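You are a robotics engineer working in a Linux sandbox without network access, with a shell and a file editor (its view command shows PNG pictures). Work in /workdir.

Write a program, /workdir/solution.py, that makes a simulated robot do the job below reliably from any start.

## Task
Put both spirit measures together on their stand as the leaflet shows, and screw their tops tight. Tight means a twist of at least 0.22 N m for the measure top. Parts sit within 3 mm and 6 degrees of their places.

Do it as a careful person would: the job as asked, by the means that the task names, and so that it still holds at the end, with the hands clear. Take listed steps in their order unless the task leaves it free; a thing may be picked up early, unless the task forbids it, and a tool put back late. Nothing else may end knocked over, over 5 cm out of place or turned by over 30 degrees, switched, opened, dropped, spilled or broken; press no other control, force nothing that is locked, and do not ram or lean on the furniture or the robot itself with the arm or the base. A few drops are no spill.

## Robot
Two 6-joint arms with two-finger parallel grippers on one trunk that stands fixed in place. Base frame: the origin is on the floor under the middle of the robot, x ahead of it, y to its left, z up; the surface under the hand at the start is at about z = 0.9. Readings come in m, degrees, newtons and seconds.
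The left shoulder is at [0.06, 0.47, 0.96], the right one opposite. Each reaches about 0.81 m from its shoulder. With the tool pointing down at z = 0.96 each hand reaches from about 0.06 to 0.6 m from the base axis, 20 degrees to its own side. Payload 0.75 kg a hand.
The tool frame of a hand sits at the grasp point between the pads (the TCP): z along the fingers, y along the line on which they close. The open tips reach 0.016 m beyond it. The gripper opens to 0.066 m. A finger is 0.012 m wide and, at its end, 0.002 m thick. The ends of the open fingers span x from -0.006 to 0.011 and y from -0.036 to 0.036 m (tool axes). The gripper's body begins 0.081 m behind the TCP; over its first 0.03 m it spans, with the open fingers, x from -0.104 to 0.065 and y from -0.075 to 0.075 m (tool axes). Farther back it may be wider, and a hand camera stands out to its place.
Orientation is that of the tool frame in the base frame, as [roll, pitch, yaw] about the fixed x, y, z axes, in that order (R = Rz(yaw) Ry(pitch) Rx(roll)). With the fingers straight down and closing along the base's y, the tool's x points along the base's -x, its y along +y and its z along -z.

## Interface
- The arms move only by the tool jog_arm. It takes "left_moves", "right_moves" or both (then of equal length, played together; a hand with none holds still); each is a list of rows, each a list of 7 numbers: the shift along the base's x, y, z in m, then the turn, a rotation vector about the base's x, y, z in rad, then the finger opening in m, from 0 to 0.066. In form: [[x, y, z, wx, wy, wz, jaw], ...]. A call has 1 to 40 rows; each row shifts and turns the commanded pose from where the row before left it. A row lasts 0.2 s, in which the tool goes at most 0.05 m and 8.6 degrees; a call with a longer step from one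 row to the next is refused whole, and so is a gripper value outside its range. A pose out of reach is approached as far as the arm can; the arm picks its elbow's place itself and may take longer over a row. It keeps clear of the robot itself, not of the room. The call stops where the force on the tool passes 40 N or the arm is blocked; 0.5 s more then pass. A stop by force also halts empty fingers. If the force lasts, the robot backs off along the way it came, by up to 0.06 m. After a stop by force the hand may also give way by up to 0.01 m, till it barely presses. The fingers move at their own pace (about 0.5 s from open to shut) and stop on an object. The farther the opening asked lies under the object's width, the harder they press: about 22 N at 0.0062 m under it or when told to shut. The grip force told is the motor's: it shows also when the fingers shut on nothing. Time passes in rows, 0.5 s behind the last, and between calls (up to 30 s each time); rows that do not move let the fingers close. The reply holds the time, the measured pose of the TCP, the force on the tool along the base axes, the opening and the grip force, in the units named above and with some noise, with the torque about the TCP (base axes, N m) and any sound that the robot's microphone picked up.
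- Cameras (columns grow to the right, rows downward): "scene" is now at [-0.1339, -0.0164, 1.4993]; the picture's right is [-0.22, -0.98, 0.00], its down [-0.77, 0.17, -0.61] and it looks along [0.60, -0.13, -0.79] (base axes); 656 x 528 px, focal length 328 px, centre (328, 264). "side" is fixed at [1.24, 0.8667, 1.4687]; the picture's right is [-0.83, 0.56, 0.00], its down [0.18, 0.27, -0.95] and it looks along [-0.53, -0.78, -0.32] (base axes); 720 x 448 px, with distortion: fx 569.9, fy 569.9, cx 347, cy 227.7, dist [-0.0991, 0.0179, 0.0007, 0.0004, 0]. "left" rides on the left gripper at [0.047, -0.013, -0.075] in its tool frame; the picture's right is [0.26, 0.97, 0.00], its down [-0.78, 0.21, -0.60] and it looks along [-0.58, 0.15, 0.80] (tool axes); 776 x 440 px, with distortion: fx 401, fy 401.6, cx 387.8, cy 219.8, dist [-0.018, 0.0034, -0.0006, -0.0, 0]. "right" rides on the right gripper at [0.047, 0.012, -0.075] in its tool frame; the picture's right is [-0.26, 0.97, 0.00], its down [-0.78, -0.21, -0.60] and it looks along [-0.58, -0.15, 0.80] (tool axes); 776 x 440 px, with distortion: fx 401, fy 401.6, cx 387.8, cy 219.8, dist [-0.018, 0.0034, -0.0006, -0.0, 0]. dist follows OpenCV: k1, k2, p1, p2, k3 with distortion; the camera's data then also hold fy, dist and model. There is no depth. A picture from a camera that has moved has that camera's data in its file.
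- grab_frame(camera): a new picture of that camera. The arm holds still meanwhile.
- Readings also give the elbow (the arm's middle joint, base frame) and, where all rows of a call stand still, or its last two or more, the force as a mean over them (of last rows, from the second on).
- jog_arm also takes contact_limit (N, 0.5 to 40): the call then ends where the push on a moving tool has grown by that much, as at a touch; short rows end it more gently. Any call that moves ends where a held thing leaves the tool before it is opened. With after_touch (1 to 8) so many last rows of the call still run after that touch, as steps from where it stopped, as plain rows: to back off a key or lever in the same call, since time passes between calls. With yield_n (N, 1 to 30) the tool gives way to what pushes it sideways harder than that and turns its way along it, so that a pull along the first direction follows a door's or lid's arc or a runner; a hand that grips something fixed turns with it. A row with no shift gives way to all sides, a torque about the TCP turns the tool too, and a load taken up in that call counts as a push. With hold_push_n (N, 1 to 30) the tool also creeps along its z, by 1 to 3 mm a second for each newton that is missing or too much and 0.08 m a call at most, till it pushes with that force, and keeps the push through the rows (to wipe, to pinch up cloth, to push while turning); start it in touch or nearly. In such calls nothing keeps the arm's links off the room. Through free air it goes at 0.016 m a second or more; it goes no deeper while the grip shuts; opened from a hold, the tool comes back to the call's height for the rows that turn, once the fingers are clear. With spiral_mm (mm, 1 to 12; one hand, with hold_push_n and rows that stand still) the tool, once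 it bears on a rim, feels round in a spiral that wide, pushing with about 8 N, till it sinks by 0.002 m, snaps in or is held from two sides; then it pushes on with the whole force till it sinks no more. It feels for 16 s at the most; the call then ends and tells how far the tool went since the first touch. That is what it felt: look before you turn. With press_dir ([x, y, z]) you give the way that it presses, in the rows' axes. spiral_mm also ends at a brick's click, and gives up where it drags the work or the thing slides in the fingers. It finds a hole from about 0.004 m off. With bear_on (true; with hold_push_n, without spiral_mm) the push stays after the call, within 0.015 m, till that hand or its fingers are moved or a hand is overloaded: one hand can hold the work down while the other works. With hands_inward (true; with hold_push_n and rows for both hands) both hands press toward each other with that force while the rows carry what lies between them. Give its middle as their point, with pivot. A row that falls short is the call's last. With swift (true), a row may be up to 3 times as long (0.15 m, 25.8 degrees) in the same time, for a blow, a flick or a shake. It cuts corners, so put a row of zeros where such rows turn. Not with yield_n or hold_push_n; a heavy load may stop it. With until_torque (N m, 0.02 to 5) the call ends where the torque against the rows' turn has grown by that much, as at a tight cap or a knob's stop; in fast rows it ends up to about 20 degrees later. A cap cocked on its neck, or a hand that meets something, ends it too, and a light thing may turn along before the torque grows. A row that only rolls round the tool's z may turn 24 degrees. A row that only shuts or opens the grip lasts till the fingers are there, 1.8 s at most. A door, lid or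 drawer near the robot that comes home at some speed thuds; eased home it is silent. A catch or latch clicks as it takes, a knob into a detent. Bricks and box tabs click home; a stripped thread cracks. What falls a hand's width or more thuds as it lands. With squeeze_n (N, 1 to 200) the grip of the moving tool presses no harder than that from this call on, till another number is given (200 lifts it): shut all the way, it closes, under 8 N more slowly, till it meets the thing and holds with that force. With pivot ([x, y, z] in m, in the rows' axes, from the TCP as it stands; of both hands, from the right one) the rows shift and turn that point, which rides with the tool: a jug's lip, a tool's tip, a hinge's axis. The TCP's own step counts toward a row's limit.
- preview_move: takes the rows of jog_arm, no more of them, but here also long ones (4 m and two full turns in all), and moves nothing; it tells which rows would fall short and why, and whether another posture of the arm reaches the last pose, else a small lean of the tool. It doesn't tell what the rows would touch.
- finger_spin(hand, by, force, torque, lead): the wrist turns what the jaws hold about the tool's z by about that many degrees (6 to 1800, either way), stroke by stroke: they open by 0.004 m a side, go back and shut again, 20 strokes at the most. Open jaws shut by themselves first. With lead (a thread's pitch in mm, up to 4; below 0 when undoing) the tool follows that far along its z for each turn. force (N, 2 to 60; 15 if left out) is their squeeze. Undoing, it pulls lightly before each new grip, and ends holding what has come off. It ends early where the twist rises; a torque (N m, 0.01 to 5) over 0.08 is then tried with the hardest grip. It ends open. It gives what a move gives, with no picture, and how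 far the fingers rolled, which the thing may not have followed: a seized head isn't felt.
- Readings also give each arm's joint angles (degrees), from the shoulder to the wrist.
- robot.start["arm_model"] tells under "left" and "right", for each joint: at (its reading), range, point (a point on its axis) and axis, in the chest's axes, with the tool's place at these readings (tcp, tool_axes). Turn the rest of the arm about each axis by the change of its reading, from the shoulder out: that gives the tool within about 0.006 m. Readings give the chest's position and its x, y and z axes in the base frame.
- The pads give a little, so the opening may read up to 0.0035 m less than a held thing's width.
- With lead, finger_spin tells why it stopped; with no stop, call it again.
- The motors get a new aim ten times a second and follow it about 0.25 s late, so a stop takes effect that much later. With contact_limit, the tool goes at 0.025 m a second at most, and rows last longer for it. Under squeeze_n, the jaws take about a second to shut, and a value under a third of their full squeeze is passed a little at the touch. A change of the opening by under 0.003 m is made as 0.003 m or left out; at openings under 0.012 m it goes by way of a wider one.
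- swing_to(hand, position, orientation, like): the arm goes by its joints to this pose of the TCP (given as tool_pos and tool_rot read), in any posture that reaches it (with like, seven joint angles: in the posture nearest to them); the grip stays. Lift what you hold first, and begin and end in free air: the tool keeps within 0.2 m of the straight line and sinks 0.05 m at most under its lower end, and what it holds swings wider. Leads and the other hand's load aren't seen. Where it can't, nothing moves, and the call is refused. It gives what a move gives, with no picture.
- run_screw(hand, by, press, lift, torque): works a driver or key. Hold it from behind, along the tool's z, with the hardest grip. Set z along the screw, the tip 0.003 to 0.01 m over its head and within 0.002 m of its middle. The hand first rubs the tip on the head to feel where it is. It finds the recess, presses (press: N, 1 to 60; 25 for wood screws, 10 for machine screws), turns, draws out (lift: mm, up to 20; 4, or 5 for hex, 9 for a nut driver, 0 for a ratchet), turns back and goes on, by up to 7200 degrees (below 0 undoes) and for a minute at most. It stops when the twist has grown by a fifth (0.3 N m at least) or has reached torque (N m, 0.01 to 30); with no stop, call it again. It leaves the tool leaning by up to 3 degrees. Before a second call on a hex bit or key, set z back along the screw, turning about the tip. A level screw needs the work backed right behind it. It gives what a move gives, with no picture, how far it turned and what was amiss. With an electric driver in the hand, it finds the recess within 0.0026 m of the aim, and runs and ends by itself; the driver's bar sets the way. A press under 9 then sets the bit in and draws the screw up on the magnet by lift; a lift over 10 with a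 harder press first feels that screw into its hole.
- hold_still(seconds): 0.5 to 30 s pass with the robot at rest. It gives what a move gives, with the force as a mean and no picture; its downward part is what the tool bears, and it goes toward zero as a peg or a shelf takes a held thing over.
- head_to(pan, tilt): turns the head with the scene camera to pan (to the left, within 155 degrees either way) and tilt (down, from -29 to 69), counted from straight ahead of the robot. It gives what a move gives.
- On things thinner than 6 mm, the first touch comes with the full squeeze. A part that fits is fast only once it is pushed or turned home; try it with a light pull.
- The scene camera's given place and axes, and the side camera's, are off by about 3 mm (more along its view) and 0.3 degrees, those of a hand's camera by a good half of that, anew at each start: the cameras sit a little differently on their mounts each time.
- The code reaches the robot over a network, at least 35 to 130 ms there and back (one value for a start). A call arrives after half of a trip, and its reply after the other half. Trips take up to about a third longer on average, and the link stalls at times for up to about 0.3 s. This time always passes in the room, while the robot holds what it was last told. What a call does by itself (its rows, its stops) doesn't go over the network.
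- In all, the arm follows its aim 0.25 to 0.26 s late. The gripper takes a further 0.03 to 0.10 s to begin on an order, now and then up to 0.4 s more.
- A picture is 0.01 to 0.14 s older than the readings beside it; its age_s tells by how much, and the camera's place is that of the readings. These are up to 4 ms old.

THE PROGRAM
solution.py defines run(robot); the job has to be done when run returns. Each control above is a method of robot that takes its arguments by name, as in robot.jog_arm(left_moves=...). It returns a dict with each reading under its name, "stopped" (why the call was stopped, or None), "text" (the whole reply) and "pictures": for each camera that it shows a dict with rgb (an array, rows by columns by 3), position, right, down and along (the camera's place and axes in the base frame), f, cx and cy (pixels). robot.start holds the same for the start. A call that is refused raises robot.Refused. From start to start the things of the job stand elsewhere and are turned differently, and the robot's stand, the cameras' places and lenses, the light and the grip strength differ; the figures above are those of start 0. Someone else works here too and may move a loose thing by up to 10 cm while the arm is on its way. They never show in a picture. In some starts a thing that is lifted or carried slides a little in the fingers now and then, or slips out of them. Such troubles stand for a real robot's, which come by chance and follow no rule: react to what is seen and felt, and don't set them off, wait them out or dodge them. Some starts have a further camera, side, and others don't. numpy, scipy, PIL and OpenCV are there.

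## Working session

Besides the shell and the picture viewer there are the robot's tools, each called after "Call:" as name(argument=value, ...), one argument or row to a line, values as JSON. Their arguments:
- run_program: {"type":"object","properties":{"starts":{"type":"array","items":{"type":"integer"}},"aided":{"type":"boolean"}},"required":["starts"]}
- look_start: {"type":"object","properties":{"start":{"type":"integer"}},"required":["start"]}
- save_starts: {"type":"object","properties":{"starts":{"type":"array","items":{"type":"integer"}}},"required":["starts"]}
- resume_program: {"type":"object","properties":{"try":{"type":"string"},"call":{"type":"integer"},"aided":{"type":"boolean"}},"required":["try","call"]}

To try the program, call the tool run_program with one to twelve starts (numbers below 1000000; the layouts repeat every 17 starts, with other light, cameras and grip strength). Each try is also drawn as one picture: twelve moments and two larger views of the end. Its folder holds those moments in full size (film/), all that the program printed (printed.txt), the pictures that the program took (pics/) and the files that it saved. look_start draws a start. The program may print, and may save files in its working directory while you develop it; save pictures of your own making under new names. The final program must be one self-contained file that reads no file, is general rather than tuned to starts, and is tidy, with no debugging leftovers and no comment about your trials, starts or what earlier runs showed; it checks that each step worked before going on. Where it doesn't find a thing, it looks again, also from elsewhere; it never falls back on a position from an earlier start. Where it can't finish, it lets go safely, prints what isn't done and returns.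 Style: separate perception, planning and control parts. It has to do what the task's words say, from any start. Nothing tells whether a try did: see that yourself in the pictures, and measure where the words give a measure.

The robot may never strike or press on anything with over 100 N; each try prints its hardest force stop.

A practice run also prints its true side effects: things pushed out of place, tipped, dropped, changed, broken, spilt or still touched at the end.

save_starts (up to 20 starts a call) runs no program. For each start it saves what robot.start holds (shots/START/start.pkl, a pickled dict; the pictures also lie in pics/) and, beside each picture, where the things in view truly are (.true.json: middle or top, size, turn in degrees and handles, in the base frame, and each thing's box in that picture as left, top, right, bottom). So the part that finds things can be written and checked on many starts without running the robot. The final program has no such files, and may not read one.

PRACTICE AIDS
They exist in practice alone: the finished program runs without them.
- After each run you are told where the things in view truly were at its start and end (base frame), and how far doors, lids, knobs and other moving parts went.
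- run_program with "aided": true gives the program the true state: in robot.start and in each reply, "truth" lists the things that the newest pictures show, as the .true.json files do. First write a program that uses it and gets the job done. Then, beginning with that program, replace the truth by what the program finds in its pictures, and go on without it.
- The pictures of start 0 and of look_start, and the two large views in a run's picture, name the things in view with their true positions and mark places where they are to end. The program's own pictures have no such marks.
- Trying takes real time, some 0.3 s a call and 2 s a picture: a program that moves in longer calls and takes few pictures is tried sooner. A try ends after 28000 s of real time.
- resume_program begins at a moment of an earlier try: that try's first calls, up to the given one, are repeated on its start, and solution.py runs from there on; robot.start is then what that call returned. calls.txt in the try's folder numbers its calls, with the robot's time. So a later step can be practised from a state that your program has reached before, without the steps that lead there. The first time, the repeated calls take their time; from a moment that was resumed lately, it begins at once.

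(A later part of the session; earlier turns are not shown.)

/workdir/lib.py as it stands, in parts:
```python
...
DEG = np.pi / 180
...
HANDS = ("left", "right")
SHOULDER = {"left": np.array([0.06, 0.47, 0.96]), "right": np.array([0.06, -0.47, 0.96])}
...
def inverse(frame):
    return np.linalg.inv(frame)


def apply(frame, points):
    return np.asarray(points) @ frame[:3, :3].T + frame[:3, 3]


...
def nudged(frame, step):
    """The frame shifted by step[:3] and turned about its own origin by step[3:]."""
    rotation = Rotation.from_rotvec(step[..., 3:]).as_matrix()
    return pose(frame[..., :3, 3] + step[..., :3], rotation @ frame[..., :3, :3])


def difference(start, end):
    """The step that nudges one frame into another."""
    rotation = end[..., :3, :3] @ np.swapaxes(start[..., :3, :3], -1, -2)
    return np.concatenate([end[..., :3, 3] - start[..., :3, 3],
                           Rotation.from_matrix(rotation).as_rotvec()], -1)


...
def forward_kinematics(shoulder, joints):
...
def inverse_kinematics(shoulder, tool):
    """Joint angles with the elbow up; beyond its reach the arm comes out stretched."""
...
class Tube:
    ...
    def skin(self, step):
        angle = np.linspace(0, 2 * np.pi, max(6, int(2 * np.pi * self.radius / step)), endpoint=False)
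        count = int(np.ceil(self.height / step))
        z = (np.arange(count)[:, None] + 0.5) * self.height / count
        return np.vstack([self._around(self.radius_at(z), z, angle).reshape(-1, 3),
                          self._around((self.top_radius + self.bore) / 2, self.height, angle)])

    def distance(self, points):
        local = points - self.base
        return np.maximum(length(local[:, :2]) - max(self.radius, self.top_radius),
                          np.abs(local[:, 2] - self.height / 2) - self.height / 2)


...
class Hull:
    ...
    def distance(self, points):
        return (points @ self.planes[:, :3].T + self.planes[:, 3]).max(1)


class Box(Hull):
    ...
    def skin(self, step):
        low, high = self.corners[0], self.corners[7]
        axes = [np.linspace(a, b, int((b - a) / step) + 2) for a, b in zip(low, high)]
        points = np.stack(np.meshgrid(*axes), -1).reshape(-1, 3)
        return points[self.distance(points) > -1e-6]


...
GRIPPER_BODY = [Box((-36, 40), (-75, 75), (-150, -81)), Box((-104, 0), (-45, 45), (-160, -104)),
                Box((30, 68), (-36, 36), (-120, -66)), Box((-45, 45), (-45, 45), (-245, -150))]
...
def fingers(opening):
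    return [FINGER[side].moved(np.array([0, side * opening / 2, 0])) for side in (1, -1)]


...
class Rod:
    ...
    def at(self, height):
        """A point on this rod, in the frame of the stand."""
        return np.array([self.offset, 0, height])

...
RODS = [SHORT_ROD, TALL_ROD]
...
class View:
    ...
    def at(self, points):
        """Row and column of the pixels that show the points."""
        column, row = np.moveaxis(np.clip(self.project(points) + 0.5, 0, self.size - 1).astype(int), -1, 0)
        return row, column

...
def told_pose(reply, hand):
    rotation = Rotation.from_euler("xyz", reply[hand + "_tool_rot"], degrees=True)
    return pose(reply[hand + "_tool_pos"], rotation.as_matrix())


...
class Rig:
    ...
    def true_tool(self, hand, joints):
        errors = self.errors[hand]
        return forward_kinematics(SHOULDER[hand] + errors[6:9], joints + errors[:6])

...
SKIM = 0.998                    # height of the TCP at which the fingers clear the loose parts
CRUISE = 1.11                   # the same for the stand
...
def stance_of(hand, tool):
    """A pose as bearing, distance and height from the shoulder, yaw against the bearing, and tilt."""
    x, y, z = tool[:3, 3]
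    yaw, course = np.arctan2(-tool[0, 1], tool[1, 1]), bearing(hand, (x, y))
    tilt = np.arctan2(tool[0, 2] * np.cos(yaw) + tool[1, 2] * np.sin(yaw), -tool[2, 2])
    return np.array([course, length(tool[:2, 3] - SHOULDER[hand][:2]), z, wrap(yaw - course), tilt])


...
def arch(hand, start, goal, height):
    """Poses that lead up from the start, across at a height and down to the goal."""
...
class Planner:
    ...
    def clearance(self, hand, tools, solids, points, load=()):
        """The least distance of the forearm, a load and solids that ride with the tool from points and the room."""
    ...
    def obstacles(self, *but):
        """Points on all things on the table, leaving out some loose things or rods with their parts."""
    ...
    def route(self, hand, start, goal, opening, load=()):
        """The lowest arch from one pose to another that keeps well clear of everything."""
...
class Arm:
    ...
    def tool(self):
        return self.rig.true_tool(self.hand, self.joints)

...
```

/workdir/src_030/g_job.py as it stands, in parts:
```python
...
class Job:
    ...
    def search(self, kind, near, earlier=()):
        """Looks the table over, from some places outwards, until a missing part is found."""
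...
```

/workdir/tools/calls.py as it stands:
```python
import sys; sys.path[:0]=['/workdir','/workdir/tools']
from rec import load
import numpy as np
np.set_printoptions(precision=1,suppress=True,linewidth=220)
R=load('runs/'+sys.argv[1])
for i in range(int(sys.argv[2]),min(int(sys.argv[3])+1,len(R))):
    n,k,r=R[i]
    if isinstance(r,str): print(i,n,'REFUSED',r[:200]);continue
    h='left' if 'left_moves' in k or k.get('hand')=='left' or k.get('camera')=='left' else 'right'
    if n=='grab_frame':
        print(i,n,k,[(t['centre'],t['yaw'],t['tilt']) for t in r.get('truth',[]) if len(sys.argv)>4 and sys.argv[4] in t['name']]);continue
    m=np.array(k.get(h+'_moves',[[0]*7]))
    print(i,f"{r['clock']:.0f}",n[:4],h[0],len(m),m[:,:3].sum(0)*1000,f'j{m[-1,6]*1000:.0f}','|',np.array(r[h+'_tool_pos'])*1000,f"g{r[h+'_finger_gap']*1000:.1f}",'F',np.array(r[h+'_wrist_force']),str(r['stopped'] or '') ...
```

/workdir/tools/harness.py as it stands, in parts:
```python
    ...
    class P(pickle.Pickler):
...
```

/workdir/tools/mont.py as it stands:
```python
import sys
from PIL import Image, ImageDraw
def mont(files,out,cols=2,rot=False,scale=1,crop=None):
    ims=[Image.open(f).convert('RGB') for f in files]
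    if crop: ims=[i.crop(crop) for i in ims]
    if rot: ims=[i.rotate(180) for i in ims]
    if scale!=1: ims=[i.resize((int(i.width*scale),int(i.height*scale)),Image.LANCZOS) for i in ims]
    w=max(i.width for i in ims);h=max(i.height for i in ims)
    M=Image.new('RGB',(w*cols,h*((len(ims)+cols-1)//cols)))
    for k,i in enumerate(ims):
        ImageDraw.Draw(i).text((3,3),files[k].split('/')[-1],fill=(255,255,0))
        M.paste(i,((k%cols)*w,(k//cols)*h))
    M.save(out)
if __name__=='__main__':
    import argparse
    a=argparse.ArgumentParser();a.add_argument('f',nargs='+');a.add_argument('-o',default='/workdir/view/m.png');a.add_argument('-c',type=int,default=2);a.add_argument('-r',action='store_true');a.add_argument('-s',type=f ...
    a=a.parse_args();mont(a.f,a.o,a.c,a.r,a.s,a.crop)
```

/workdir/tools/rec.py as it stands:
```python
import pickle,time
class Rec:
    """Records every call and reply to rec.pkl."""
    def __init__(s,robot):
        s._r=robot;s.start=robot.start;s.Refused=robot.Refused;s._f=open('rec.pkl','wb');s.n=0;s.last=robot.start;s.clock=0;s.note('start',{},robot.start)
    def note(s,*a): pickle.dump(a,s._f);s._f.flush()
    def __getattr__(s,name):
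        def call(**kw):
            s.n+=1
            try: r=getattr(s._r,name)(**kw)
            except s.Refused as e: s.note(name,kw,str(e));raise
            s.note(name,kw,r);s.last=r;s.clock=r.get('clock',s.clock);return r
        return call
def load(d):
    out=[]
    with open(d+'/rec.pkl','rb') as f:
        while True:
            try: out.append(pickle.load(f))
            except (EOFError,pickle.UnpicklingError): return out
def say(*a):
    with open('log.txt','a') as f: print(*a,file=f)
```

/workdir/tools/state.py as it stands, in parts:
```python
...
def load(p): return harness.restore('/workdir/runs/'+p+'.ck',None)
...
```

```bash
cd /workdir; python3 tools/calls.py 030_start134 719 736 cork | cut -c1-200; awk '$1>=425 && $1<=530' runs/030_start139/log.txt | cut -c1-170 | grep -v 'held\|see '; python3 tools/mont.py runs/030_start134/o0724_held.jpg runs/030_start134/o0726_held.jpg runs/030_start134/o0736_seat.jpg runs/030_start139/o0527_review.jpg -o /tmp/m.png
```

```text
719 grab_frame {'camera': 'right'} [([0.507, -0.273, 0.91], -39.0, 0), ([0.458, -0.305, 0.91], 115.0, 0)]
720 1598 jog_ r 5 [ -0.5  -5.9 -27.9] j46 | [ 511.4 -274.   923.6] g46.1 F [1.9 1.5 3.2] 
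721 1599 jog_ r 5 [-2.9  3.7 -6.6] j46 | [ 508.9 -272.4  917.6] g46.1 F [0.2 0.4 2.1] 
722 1601 jog_ r 2 [0. 0. 0.] j0 | [ 509.  -272.9  916.5] g23.5 F [ 0.5 -1.1  6.8] 
723 1602 jog_ r 4 [ 3.1  0.8 53.3] j0 | [ 508.  -273.1  945.9] g23.5 F [-0.2 -0.7 -4.5] 
724 grab_frame {'camera': 'right'} [([0.506, -0.273, 0.942], -40.0, 3), ([0.458, -0.305, 0.91], 115.0, 0)]
725 1608 jog_ r 24 [-205.   -11.4  122. ] j0 | [ 308.8 -280.9 1086.8] g23.5 F [5.3 3.5 3.3] 
726 grab_frame {'camera': 'right'} [([0.305, -0.28, 1.082], -27.0, 4), ([0.458, -0.305, 0.91], 115.0, 0)]
727 1610 jog_ r 5 [ 65.   42.9 -15.4] j0 | [ 368.9 -240.2 1074.5] g23.5 F [-5.6 -3.1 -3. ] 
728 1612 jog_ r 3 [-5.7  0.7  2.5] j0 | [ 368.6 -236.3 1070.4] g23.5 F [6.2 3.9 1.9] 
729 1613 jog_ r 2 [-0.8 -3.6 -0.6] j0 | [ 368.7 -239.  1070.1] g23.5 F [5.6 4.6 1.7] 
730 1614 jog_ r 2 [-0.9  1.1  0. ] j0 | [ 367.8 -238.8 1069.9] g23.5 F [5.9 4.4 1.6] 
731 1616 jog_ r 7 [  1.    0.6 -14.2] j0 | [ 366.4 -238.5 1061.5] g22.8 F [5.2 3.3 8.7] 
732 1618 jog_ r 5 [  1.2   0.8 -29.8] j0 | [ 366.2 -238.5 1042.6] g19.9 F [-0.1  0.8 16.5] 
733 1619 jog_ r 2 [0. 0. 0.] j36 | [ 363.2 -234.8 1043.1] g35.3 F [-0.9  3.7 15.5] 
734 1620 jog_ r 3 [ 2.2  0.6 41.8] j36 | [ 366.2 -239.5 1072.3] g36.0 F [-6.4 -3.  -3.9] 
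735 1622 jog_ r 7 [-72.4 -38.   37.3] j66 | [ 300.6 -275.4 1106.6] g66.0 F [5.  3.8 3.1] 
736 grab_frame {'camera': 'right'} [([0.376, -0.226, 0.011], -6.0, 96), ([0.458, -0.305, 0.91], 115.0, 0)]
 425   897   down [ 572.5 -440.5]
 425   897 drag left 25 ml [ 11.2 -89.3   0. ]
 428   906   stand 2mm sup 0.66 share 1.00 off 0.9 yaw 0.0
 440   937   stand 2mm sup 0.76 share 0.97 off 4.6 yaw -1.2
 440   937   dragged [  6.  -92.7   1.1]
 440   937 drag right 50 ml [ -64.6 -101.1    0. ]
 442   939   stand 2mm sup 0.73 share 0.98 off 0.6 yaw -0.1
 453   960   stand 2mm sup 0.30 share 0.93 off 5.0 yaw 1.2
 453   960   stand 10mm sup 0.76 share 0.94 off 17.7 yaw 12.0
 453   960   dragged [-49.7 -96.5 -10.9]
 453   960 drag right 50 ml [-72.1 -95.9   0. ]
 455   962   stand 2mm sup 0.75 share 0.97 off 0.2 yaw 0.0
 466   985   stand 2mm sup 0.68 share 1.00 off 8.5 yaw 3.7
 466   985   dragged [-61.9 -99.9 -15.7]
 466   985 pick cork collar right [ 410.3 -150.7] [-44.9  10. ]
 479  1008   let go z 1.8 gap 23.5
 481  1010   down [ 541.3 -259.9]
 481  1010 drag right 50 ml [  7.1 -29.2   0. ]
 483  1015   stand 2mm sup 0.71 share 0.95 off 0.3 yaw 0.2
 493  1034   stand 2mm sup 0.72 share 0.95 off 1.5 yaw 0.9
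 493  1034   dragged [  1.9 -28.8   6.7]
 493  1034 == push bar 50 ml
 493  1034 pick push bar left [576.6 420.2] [ 0.9 35. ]
 508  1063   let go z 0.1 gap 24.3
 510  1066   down [520.7 -18.2]
 510  1066 pick push bar right [520.7 -18.2] [-37.  35.]
 514  1082 !! stop stopped in row 4 (right hand): the force on the tool passed its limit at 40 N (the readings are from
 514  1082 !! Setback pick_up stopped in row 4 (right hand): the force on the tool passed its limit at 40 N (the readings are from after the stop); the commanded pose is 
 514  1082   draw back
 516  1086 pick push bar right [519.3 -18.3] [-38.4  35. ]
 523  1098 !! stop stopped in row 3 (right hand): the force on the tool passed its limit at 41 N (the readings are from
 523  1098 !! Setback pick_up stopped in row 3 (right hand): the force on the tool passed its limit at 41 N (the readings are from after the stop); the commanded pose is 
 523  1098   draw back
 525  1101 !! stop stopped in row 9 (right hand): the arm was blocked (hand on something outside); the commanded pose i
 525  1101 pick push bar right [519.3 -18.2] [-39.6  35. ]
 527  1103 !! review: moved near [519.3 -18.2]
 527  1103 !! Setback pick_up something has been moved near the hand
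 527  1103   draw back
 529  1108 pick push bar right [541.3 -22.8] [-31.6  35. ]
```

View /tmp/m.png

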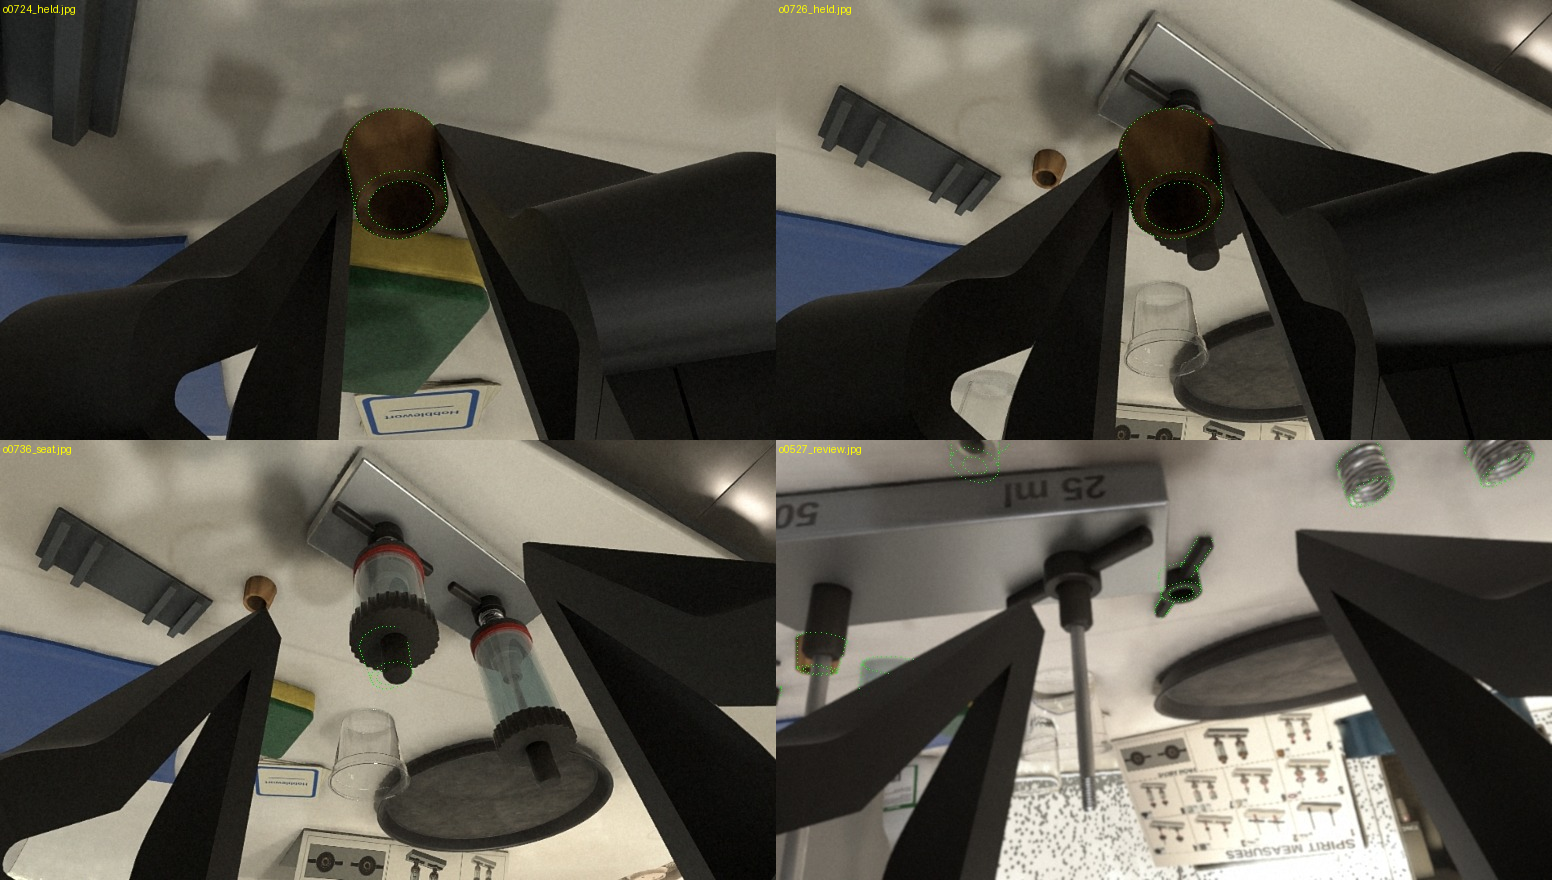

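```bash
cd /workdir; python3 tools/calls.py 030_start139 510 530 stand | cut -c1-170; cat tools/state.py; ls runs/030_start139/*.ck runs/030_start139/film
```

```text
510 1066 jog_ l 2 [-1.7  0.2 49.2] j36 | [522.9 -12.8 933.7] g36.2 F [ 0.3 -0.7 -3.6] 
511 1073 jog_ l 33 [-246.6  496.6  199. ] j36 | [ 281.3  481.5 1169. ] g36.2 F [3.2 0.3 0.9] 
512 1080 jog_ r 31 [ 195.9  473.6 -168.2] j66 | [464.9 -20.  991.2] g66.0 F [  0.8 -17.2   5.9] 
513 grab_frame {'camera': 'right'} [([0.465, -0.126, 0.976], -89.0, 0)]
514 1082 jog_ r 6 [ 52.2  16.9 -41.2] j46 | [489.9  -3.9 967.7] g46.0 F [6.5 9.4 7.5] stopped in row 4 (right hand): the force on the tool passed its limit at 40 N (the r
515 1083 jog_ r 2 [0. 0. 0.] j46 | [489.7  -3.7 967.8] g46.0 F [ 4.7 10.2  6.3] 
516 1086 jog_ r 12 [-10.8 -14.1 122. ] j46 | [ 479.8  -19.7 1098.9] g46.0 F [ -6.5 -10.9  -4.6] 
517 1089 jog_ r 11 [-77.1   3.5 -81.3] j66 | [402.3 -15.2 999. ] g66.0 F [4.1 9.9 1. ] 
518 grab_frame {'camera': 'right'} [([0.467, -0.103, 0.976], -91.0, 0)]
519 1093 jog_ r 9 [115.1  13.4 -63.2] j46 | [500.7  12.7 966.1] g45.0 F [-11.7  -2.9   5.4] 
520 grab_frame {'camera': 'right'} [([0.506, -0.104, 0.982], -92.0, 27)]
521 1096 jog_ r 6 [ 11.4 -14.9 -38.6] j46 | [509.4   8.2 948.4] g44.0 F [-3.3 17.5 20.4] 
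522 1097 jog_ r 3 [  3.6  -7.7 -13. ] j46 | [510.3   7.  948.4] g43.5 F [-10.4   7.   18.4] 
523 1098 jog_ r 3 [  0.2 -10.  -21.1] j46 | [502.9  15.7 948.7] g45.2 F [ 1.4 10.3  5.2] stopped in row 3 (right hand): the force on the tool passed its limit at 41 N (th
524 1099 jog_ r 2 [0. 0. 0.] j46 | [502.8  15.7 948.7] g45.2 F [-2.7  3.8  0.7] 
525 1101 jog_ r 14 [-30.7 -36.8 159.5] j46 | [488.5   4.5 959.7] g46.0 F [3.1 5.1 1.4] stopped in row 9 (right hand): the arm was blocked (hand on something outside); the
526 1103 jog_ r 8 [-86.4 -15.8  50.2] j66 | [404.5  -8.7 997.3] g66.0 F [5.9 8.3 0.5] 
527 grab_frame {'camera': 'right'} [([0.477, -0.119, 0.976], -98.0, 0)]
528 1106 jog_ r 2 [0. 0. 0.] j66 | [404.3  -8.9 997.6] g66.0 F [ 3.3  7.5 -0.2] 
529 1108 jog_ r 10 [ 6.1 -0.9 86.4] j66 | [ 408.6  -11.5 1102.9] g66.0 F [-4.7 -9.5 -4.2] 
530 1110 jog_ r 9 [ 17.4 -19.8 -86.1] j66 | [426.3 -29.4 997.8] g66.0 F [4.8 7.9 1.3] 
"""state.py DIR/cNNNN: draws the bench of a checkpoint."""
import sys; sys.path[:0]=['/workdir','/workdir/tools']
import harness,plot; from lib import *
def load(p): return harness.restore('/workdir/runs/'+p+'.ck',None)
def picture(j,S=1000):
    plot.S=S;b=j.bench;im=plot.canvas()
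    for p in b.bare: cv2.circle(im,plot.px(p),1,(0,200,0),-1)
    for t in b.loose+[b.stand]: plot.draw(im,t.kind.name,t.place[:2],t.place[2])
    return im
if __name__=='__main__': cv2.imwrite('/tmp/m.png',np.vstack([picture(load(p)) for p in sys.argv[1:]]))
runs/030_start139/c0320.ck
runs/030_start139/c0344.ck
runs/030_start139/c0493.ck

runs/030_start139/film:
00_0s.png
01_36s.png
02_110s.png
03_141s.png
04_207s.png
05_297s.png
06_411s.png
07_585s.png
08_804s.png
09_942s.png
10_1103s.png
11_1256s.png
```

```bash
cd /workdir; cat > /tmp/a.py <<'E'
import sys; sys.path[:0]=['/workdir','/workdir/tools']
from rec import load as rl
import state
from lib import *
np.set_printoptions(precision=1,suppress=True,linewidth=220)
j=state.load('030_start139/c0493');R=rl('runs/030_start139')
print(j.bench.stand.place*(1000,1000,1/DEG),[(t['centre'],t['yaw']) for t in R[493][2]['truth'] if 'stand' in t['name']])
for i in (512,514,517,519,521,523):
    r=R[i][2];tool=j.rig.true_tool('right',inverse_kinematics(SHOULDER['right'],told_pose(r,'right')))
    s=stance_of('right',tool)
    print(i,tool[:3,3]*1000,'yaw',(s[0]+s[3])/DEG,'tilt',s[4]/DEG)
    for rod in RODS:
        tip=apply(j.bench.stand.frame,rod.at(rod.tip));print('   ',rod.name,tip*1000,'in tool',apply(inverse(tool),tip)*1000,[round(float(x.distance(apply(inverse(tool),apply(j.bench.stand.frame,skin(rod.shape,.004)))).min()*1000)) for x in fingers(r['right_finger_gap'])+GRIPPER_BODY])
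E
python3 /tmp/a.py; ls runs/030_start139/pics | sed -n '150,175p' | tr '\n' ' '; python3 tools/mont.py runs/030_start139/o0513_see.jpg runs/030_start139/o0518_see.jpg runs/030_start139/o0520_see.jpg runs/030_start139/film/10_1103s.png -o /tmp/m.png
```

```text
[ 452.8 -253.7 -101.6] [([0.461, -0.252, 0.976], -101.0)]
512 [468.1 -39.1 985.2] yaw 11.923899057990601 tilt 37.6107933832886
    25 ml [ 463.3 -202.7 1026. ] in tool [  13.3 -161.8  -45.9] [180, 91, 80, 109, 111, 113]
    50 ml [ 442.3 -304.6 1052. ] in tool [  35.  -258.9  -85.8] [275, 165, 168, 198, 207, 198]
514 [493.  -22.7 961.7] yaw 8.96140868431687 tilt 36.41771484219212
    25 ml [ 463.3 -202.7 1026. ] in tool [   8.7 -173.5  -85. ] [190, 96, 92, 122, 131, 124]
    50 ml [ 442.3 -304.6 1052. ] in tool [  23.  -271.  -127.2] [288, 170, 189, 219, 228, 219]
517 [405.4 -33.7 993.5] yaw 6.363515258043291 tilt 34.964553450408125
    25 ml [ 463.3 -202.7 1026. ] in tool [ -48.7 -174.9   -2. ] [197, 120, 97, 127, 131, 147]
    50 ml [ 442.3 -304.6 1052. ] in tool [ -36.4 -274.3  -40.3] [297, 197, 191, 221, 230, 221]
519 [503.6  -5.5 960. ] yaw 7.603010360540788 tilt 35.915817030290135
    25 ml [ 463.3 -202.7 1026. ] in tool [  11.8 -188.3  -96.4] [208, 106, 109, 139, 148, 139]
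    50 ml [ 442.3 -304.6 1052. ] in tool [  22.7 -285.7 -139.6] [307, 179, 207, 237, 246, 237]
521 [512.8 -10.8 942.3] yaw 6.639059988347095 tilt 37.05426020020658
    25 ml [ 463.3 -202.7 1026. ] in tool [   4.8 -183.6 -112.1] [203, 96, 104, 134, 143, 134]
    50 ml [ 442.3 -304.6 1052. ] in tool [  14.2 -281.9 -153.7] [302, 171, 202, 232, 241, 232]
523 [506.4  -3.2 942.6] yaw 7.179455497504482 tilt 36.7208506338455
    25 ml [ 463.3 -202.7 1026. ] in tool [   2.2 -191.  -110.3] [211, 103, 111, 141, 150, 141]
    50 ml [ 442.3 -304.6 1052. ] in tool [  12.4 -288.9 -152.7] [310, 177, 210, 240, 249, 240]
196_left.png 199_left.json 199_left.png 201_left.json 201_left.png 203_left.json 203_left.png 206_right.json 206_right.png 210_left.json 210_left.png 214_left.json 214_left.png 216_left.json 216_left.png 220_right.json 220_right.png 223_left.json 223_left.png 225_left.json 225_left.png 227_left.json 227_left.png 229_left.json 229_left.png 232_left.json 
```

View /tmp/m.png

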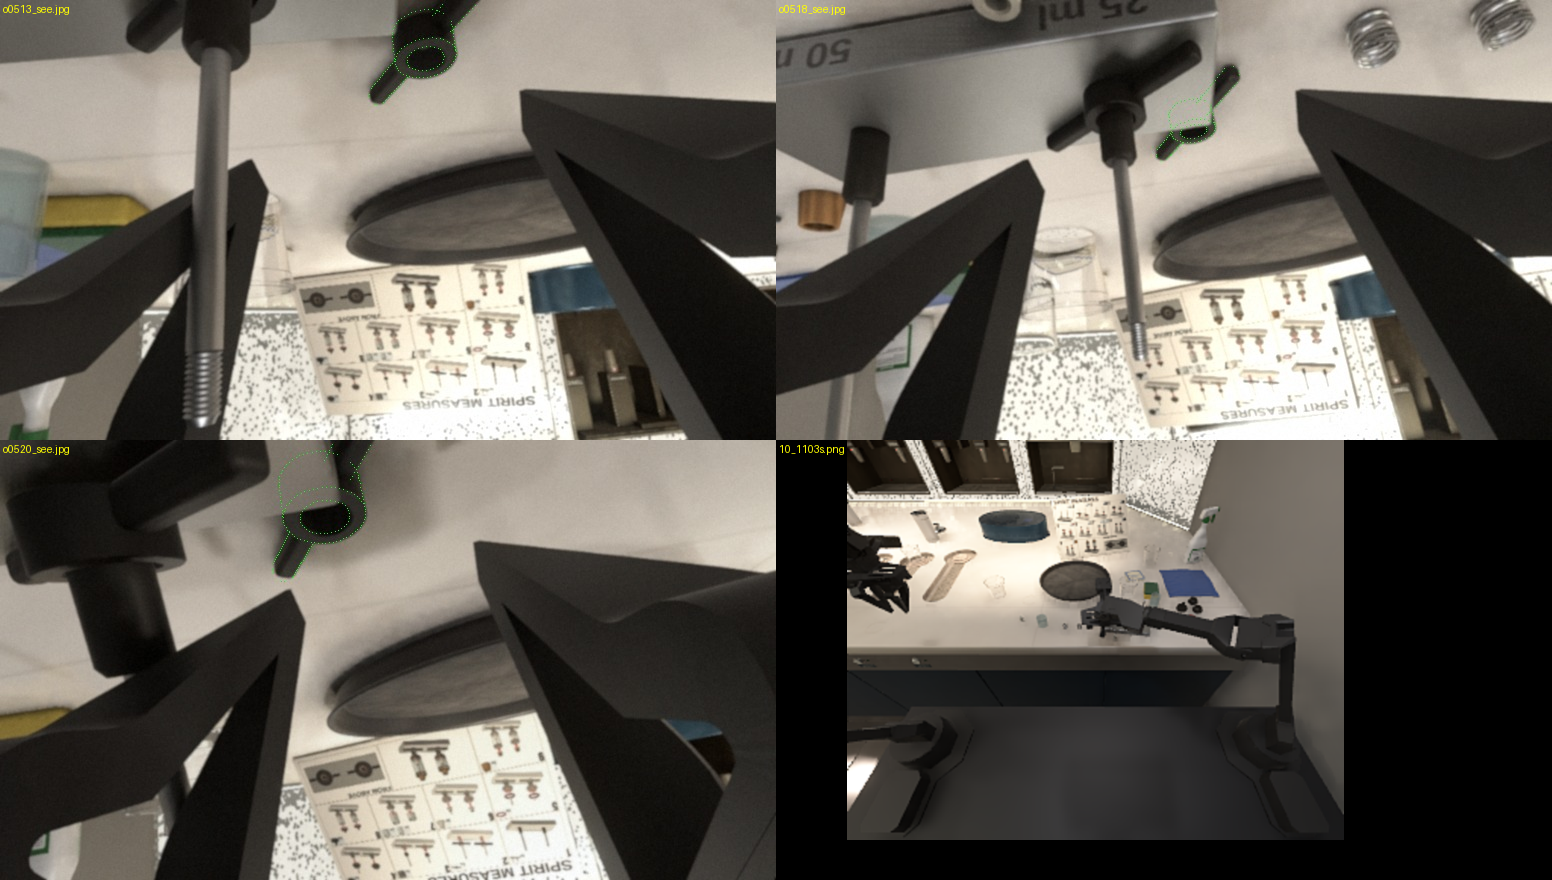

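```bash
cd /workdir; cat > /tmp/a.py <<'E'
import sys; sys.path[:0]=['/workdir','/workdir/tools']
from rec import load as rl
import state
from lib import *
np.set_printoptions(precision=1,suppress=True,linewidth=220)
j=state.load('030_start139/c0493');R=rl('runs/030_start139');P=j.planner
tl=lambda i:j.rig.true_tool('right',inverse_kinematics(SHOULDER['right'],told_pose(R[i][2],'right')))
start=tl(511);end=tl(512)
solids,pts=fingers(.066)+GRIPPER_BODY,P.obstacles()
print(P.clearance('right',[start,end],solids,pts))
for h in (0,SKIM+.015,1.06,CRUISE,CRUISE+.03):
    ps=arch('right',start,end,h);print(h,len(ps),P.clearance('right',ps,solids,pts)*1000)
ps=P.route('right',start,end,.066)
cmd=told_pose(R[511][2],'right')
for row in R[512][1]['right_moves']:
    cmd=nudged(cmd,np.array(row[:6]));t=j.rig.true_tool('right',inverse_kinematics(SHOULDER['right'],cmd))
    print(t[:3,3]*1000,stance_of('right',t)[3:]/DEG,round(P.clearance('right',[t],solids,pts)*1000))
print(j.rig.errors['right']*1000)
E
python3 /tmp/a.py
```

```text
0.05
0 29 -4.280298305982582
1.013 32 3.7497736264628916
1.06 33 22.788966855535616
1.11 36 47.907747000946145
1.1400000000000001 36 50.0
[ 258.8 -458.3 1139.2] [-4.5  0.4] 50
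[ 273.  -451.4 1133.2] [-5.5  1.8] 50
[ 287.  -443.7 1127.2] [-6.6  3.1] 50
[ 300.7 -435.1 1121.2] [-7.6  4.5] 50
[ 314.1 -425.6 1115.2] [-8.7  5.9] 50
[ 327.7 -415.1 1110.4] [-9.8  7.5] 50
[ 341.7 -403.5 1107.2] [-10.9   9.3] 50
[ 354.  -391.3 1101.3] [-12.   10.7] 50
[ 365.8 -378.3 1095.3] [-13.1  12. ] 50
[ 377.  -364.4 1089.4] [-14.3  13.4] 50
[ 387.7 -349.7 1083.4] [-15.4  14.7] 50
[ 397.8 -334.3 1077.5] [-16.6  16.1] 39
[ 407.2 -318.2 1071.5] [-17.7  17.4] 27
[ 415.9 -301.3 1065.5] [-18.9  18.8] 24
[ 423.9 -283.8 1059.4] [-20.   20.1] 8
[ 431.1 -265.7 1053.4] [-21.2  21.4] -2
[ 437.5 -246.9 1047.3] [-22.4  22.7] 11
[ 443.1 -227.7 1041.2] [-23.6  24. ] 12
[ 447.9 -207.9 1035.1] [-24.7  25.3] 26
[ 451.7 -187.6 1028.9] [-25.9  26.6] 14
[ 454.7 -167.  1022.7] [-27.1  27.8] -4
[ 456.8 -146.  1016.5] [-28.3  29.1] 8
[ 458.  -124.6 1010.2] [-29.5  30.3] 25
[ 458.2 -103.  1004. ] [-30.7  31.6] 41
[457.5 -81.2 997.7] [-32.   32.8] 49
[455.4 -60.2 991.1] [-33.3  33.8] 50
[452.9 -38.1 984.8] [-34.6  35.1] 50
[449.3 -15.9 978.5] [-35.9  36.4] 50
[449.3 -15.9 978.5] [-35.9  36.4] 50
[449.3 -15.9 978.5] [-35.9  36.4] 50
[449.3 -15.9 978.5] [-35.9  36.4] 50
[-26.7  -3.2  -4.5  59.7  65.9  16.3   1.7  -0.8   0.1  -1.8  -0.2   1.5  -0.1  -0.5   2.3]
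```

```bash
cd /workdir; cat > /tmp/rims.py <<'E'
import re,glob,sys,collections
D=collections.defaultdict(list)
for f in sorted(glob.glob('runs/%s_start*/log.txt'%sys.argv[1])):
    kind=None;gap=None;sp=''
    for l in open(f):
        m=re.search(r'== (.*) \d\d ml',l)
        if m: kind=m[1]
        m=re.search(r'held .* gap ([\d.]+)',l)
        if m: gap=float(m[1])
        if '~' in l and 'rolled' not in l: sp='S'
        m=re.search(r'rim (\d+) \[(.*)\] -> \[(.*)\]',l)
        if m:
            a,b=[list(map(float,m[i].split())) for i in (2,3)];D[kind+(' sleeve' if m[1]=='52' else '')].append(f"{a[2]:.0f}>{b[2]:.1f}{sp}");sp=''
        m=re.search(r'let go \[.*gap ([\d.]+)',l)
        if m and abs(float(m[1])-gap)>.45 and kind!='seal ring': D[kind][-1]+=f'(g{float(m[1])-gap:+.1f})'
for k,v in D.items(): print(k,' '.join(v))
E
python3 /tmp/rims.py 030; grep -h -A1 'held' runs/030_start1*/log.txt | grep held | awk '{print}' | python3 -c "
import sys,re,numpy as np
A=[]
for l in sys.stdin:
    m=re.search(r'\[(.*)\]',l)
    if m: A.append(list(map(float,m[1].split())))
A=np.array(A);print(len(A),(np.abs(A[:,:3]).max(1)>2.5).sum(),(np.abs(A[:,3:5]).max(1)>5).sum())"; grep 'held' runs/030_start1*/log.txt | python3 -c "
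import sys,re,numpy as np
for l in sys.stdin:
    m=re.search(r'\[(.*)\]',l)
    if m:
        a=np.array(list(map(float,m[1].split())))
        if abs(a[:3]).max()>2.5 or abs(a[3:5]).max()>5: print(l[14:].rstrip())"
```

```text
push bar 2>-9.0(g-0.5) -5>-5.1 4>-8.6 1>-9.6 4>-9.0 0>-9.0 4>-8.1 3>-6.1 4>-8.0 4>-7.7 3>-7.8 -3>-6.5 4>-9.2 4>-6.7 3>-8.8 1>-7.1 3>-8.2 2>-7.8 3>-11.9 4>-8.8 4>-6.3 2>-11.8 4>-9.3 -6>-8.0 2>-7.0
push bar sleeve 5>-9.8S 2>-27.8S 2>-6.8 4>-5.1 3>-6.6 5>-7.8 4>-7.7 3>-9.5S 3>-7.6 3>-30.1S 3>-29.9S 3>-5.3 4>-6.9 1>-3.0 4>-7.2 4>-6.8 3>-29.0S 2>-7.2 6>-7.5 3>-8.9 3>-8.0 8>-0.0S 3>-7.0 6>-3.4 4>-7.7
spring -0>-9.4 7>-9.4 1>-4.2 6>-9.4 4>-6.7 2>-8.1 2>-7.1 7>-10.3 6>-12.9 4>-10.2 8>-11.8 6>-9.8 0>-8.3 5>-10.4 1>-5.7 4>-8.1 1>-6.2 6>-9.1 -6>-5.1 7>-8.8 4>-10.8 4>-8.9
spring sleeve 4>-5.3 4>-16.8S 2>-6.9 2>-17.2S 1>-4.4 6>-11.9S 2>-7.9 2>-19.7S 0>-5.2 4>-5.3 4>-19.9S 2>-18.8S 3>-4.8 3>-8.4 2>-6.3 4>-8.1 5>-9.1 -1>-5.1 -0>-4.8 2>-6.4 4>-3.9 2>-7.2
valve body 1>-7.3 5>-4.4 2>-7.1 4>-8.6 1>-9.2(g-3.9) 4>-9.5 3>-6.3 5>-7.8 1>-8.8 4>-8.4 2>-6.1 5>-5.3 -1>-5.8(g-6.3) 4>-12.0 4>-4.6 3>-4.7 2>-8.3 -1>-6.5 4>-8.0 3>-61.5S 4>-9.0 1>-8.0 4>-5.7
seal ring 3>-4.7 8>-8.2 5>-5.7 6>-4.5 6>-4.2 5>-6.3 5>-11.0S 6>-7.2 6>-4.3 8>-8.5 4>-5.5 7>-4.5 3>-6.0 4>-6.4 3>-4.1 3>-5.1 4>-6.6 5>-6.1 4>-6.5 7>-8.0 0>-4.9 9>-7.9
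plunger 2>-6.3 4>-4.4 1>-11.4S 6>-3.6 4>-8.2 1>-4.6 3>-4.3 6>-7.1 2>-6.6 5>-7.8 4>-7.1 6>-6.9 0>-9.3 3>-6.6 6>-10.7 5>-8.4 1>-7.3 3>-5.3 2>-8.6 3>-9.4 -0>-46.4S 4>-5.7
short chamber -0>-6.3 -1>-6.0S(g-0.6) 4>-5.1 4>-6.5 1>-5.9 2>-6.1 -1>-6.1 4>-6.1 3>-6.4 -4>-6.2 -0>-6.1
tall chamber 5>-6.3 7>-6.6 3>-6.3 7>-6.6 5>-6.9 4>-6.7 2>-5.9 -1>-3.6 4>-6.4 4>-6.1 4>-5.4
measure top 4>-9.1 4>-7.7 1>-8.4 4>-8.4 5>-9.0 -1>-9.0 -1>-5.5 1>-4.8 4>-8.2 8>-9.3 4>-6.1 0>-8.4 1>-6.3 4>-8.2 1>-7.5 -1>-7.9 3>-7.1 5>-8.4 4>-8.3 5>-9.0S
cork collar 2>-5.5 5>-6.9 3>-8.2 5>-7.8 5>-3.5(g-3.6) 2>-7.4 4>-7.3(g-1.5) 2>-7.9(g-1.1) 4>-7.8 3>-6.8 4>-8.3 5>-5.8 3>-7.0(g-1.2) 1>-7.5 4>-7.9 2>-3.6 4>-5.8Traceback (most recent call last):
  File "<string>", line 6, in <module>
    if m: A.append(list(map(float,m[1].split())))
                   ~~~~^^^^^^^^^^^^^^^^^^^^^^^^^
ValueError: could not convert string to float: "'the"
Traceback (most recent call last):
  File "<string>", line 6, in <module>
    a=np.array(list(map(float,m[1].split())))
               ~~~~^^^^^^^^^^^^^^^^^^^^^^^^^
ValueError: could not convert string to float: "'the"
```

```bash
cd /workdir; cat > tools/leads.py <<'E'
import sys,pickle; sys.path[:0]=['/workdir','/workdir/tools']
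from rec import load
from lib import *
def jac(h,q):
    t=forward_kinematics(SHOULDER[h],q);return difference(t,forward_kinematics(SHOULDER[h],q+np.eye(6)*1e-6))/1e-6
out=[]
for s in sys.argv[1:]:
    R=load('runs/'+s);cmd={h:told_pose(R[0][2],h) for h in HANDS};prev={h:R[0][2] for h in HANDS}
    for i,(n,k,r) in enumerate(R):
        if isinstance(r,str) or n not in('jog_arm','finger_spin'): continue
        h=k.get('hand') or ('left' if 'left_moves' in k else 'right')
        c0=cmd[h];rows=np.array(k.get(h+'_moves',[[0]*7]));path=[c0]
        for row in rows: cmd[h]=nudged(cmd[h],row[:6]);path.append(cmd[h])
        special=n=='finger_spin' or bool(r['stopped']) or 'hold_push_n' in k
        if special: cmd[h]=told_pose(r,h)
        q=inverse_kinematics(SHOULDER[h],told_pose(r,h));W=np.r_[r[h+'_wrist_force'],r[h+'_torque']]
        out.append(dict(run=s,i=i,h=h,n=n,special=special,q=q,c=inverse_kinematics(SHOULDER[h],cmd[h]),path=inverse_kinematics(SHOULDER[h],np.array(path)),tau=jac(h,q)@W,W=W,J=jac(h,q),gap=r[h+'_finger_gap'],rows=rows,clock=r['clock'],stopped=r['stopped']))
    del R
pickle.dump(out,open('/tmp/leads.pkl','wb'))
E
python3 tools/leads.py 030_start13{2,3,4,6,7,8} 030_start14{0,1,2}; cat > /tmp/a.py <<'E'
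import pickle,numpy as np
np.set_printoptions(precision=2,suppress=True,linewidth=200)
D=pickle.load(open('/tmp/leads.pkl','rb'))
for run in sorted({d['run'] for d in D}):
  for h in('right','left'):
    E=[]
    for d in D:
        if d['run']==run and d['h']==h:
            if d['special']: break
            E.append(d)
    E=[d for d in E[1:] if not np.abs(d['rows'][-1,:6]).any()]
    if len(E)<40: continue
    q=np.array([d['q'] for d in E]);L=np.array([d['c']-d['q'] for d in E])*1000;T=np.array([d['tau'] for d in E])
    o=[];sd=[]
    for j in range(6):
        A=np.c_[T[:,j],np.ones(len(E)),np.sin(q[:,1]),np.sin(q[:,1]+q[:,2]),np.sin(q[:,1]+q[:,2]+q[:,4]),np.cos(q[:,1]),np.cos(q[:,1]+q[:,2]),np.cos(q[:,0]),np.sin(q[:,0]),q[:,3],np.sin(q[:,5]),np.cos(q[:,5])]
        x=np.linalg.lstsq(A,L[:,j],rcond=None)[0];o.append(x[0]);sd.append(np.std(A@x-L[:,j]))
    print(run[-3:],h[0],len(E),'mrad/Nm',np.array(o),'res',np.array(sd),'|tau| 80%',np.percentile(abs(T),80,axis=0))
E
python3 /tmp/a.py
```

```text
132 r 49 mrad/Nm [-1.53 -4.85 -2.58 -6.91 -0.87  3.94] res [ 3.37 10.67  5.7   2.62  4.69  3.68] |tau| 80% [0.43 1.54 2.12 0.17 1.34 0.04]
133 r 81 mrad/Nm [-4.98 -7.22 -3.48  6.71 -1.62  5.07] res [ 4.68 10.74  3.34  5.77  4.23  7.23] |tau| 80% [0.44 1.2  2.17 0.23 1.21 0.05]
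133 l 70 mrad/Nm [ -4.34  -1.2   -3.19  -7.23   1.11 -14.22] res [ 3.39 11.57  5.69  5.94  5.12  6.62] |tau| 80% [0.42 1.51 2.21 0.21 1.25 0.04]
134 r 180 mrad/Nm [ -4.96  -3.85  -3.76 -11.95  -0.85 -50.61] res [ 4.08 12.12  6.35  4.33  6.88  6.17] |tau| 80% [0.48 1.72 2.49 0.22 1.42 0.04]
134 l 167 mrad/Nm [ -5.72  -5.49  -3.47 -13.98   0.01  14.94] res [ 4.5  11.42  6.18  4.66  6.6   6.21] |tau| 80% [0.44 1.15 2.24 0.21 1.44 0.04]
136 r 67 mrad/Nm [ -3.6   -6.    -3.04   1.14  -3.03 -37.17] res [ 3.12 10.47  3.3   3.5   4.35  4.76] |tau| 80% [0.38 1.45 2.27 0.2  1.06 0.04]
137 r 94 mrad/Nm [-4.35 -4.04 -3.95 -4.93 -1.2   8.92] res [ 3.17 10.07  5.19  5.3   4.8   5.85] |tau| 80% [0.45 1.56 2.24 0.28 1.25 0.04]
137 l 117 mrad/Nm [ -5.15  -5.85  -3.9  -10.82   0.07  -5.1 ] res [2.93 9.82 6.08 3.79 4.91 5.37] |tau| 80% [0.36 1.43 2.31 0.18 1.44 0.03]
138 r 235 mrad/Nm [-3.76 -3.8  -3.32 -7.65  0.44 15.2 ] res [ 4.05 11.72  5.79  4.22  5.61  5.26] |tau| 80% [0.39 1.21 2.01 0.19 1.28 0.03]
138 l 84 mrad/Nm [ -3.03  -3.72  -3.77   0.65   0.96 -44.83] res [ 4.96 11.98  5.98  3.93  5.63  5.53] |tau| 80% [0.36 1.57 2.42 0.14 1.25 0.04]
140 r 275 mrad/Nm [ -4.24  -4.94  -3.62  -4.43  -0.47 -21.61] res [ 3.25 11.3   5.29  4.02  6.01  5.26] |tau| 80% [0.34 1.1  1.82 0.15 1.13 0.03]
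141 r 260 mrad/Nm [ -4.61  -4.33  -3.47  -2.83   0.03 -30.98] res [ 2.52 13.46  5.28  5.87  5.18  6.89] |tau| 80% [0.39 1.35 2.3  0.17 1.39 0.04]
141 l 81 mrad/Nm [ -2.14  -1.63  -2.77   3.23  -0.36 -43.66] res [ 2.79 11.15  6.47  6.99  5.93  8.11] |tau| 80% [0.46 1.63 2.5  0.16 1.56 0.04]
142 r 109 mrad/Nm [-12.56 -12.6   -1.64  67.84  -9.66 333.22] res [ 20.97  61.7   32.21 123.81  59.   123.99] |tau| 80% [0.66 2.16 3.09 0.27 1.32 0.05]
142 l 104 mrad/Nm [-5.2  -2.51 -3.59 -1.04  1.06 24.94] res [ 5.45 14.72  5.35  4.1   5.26  6.15] |tau| 80% [0.42 1.41 2.57 0.18 1.71 0.03]
```

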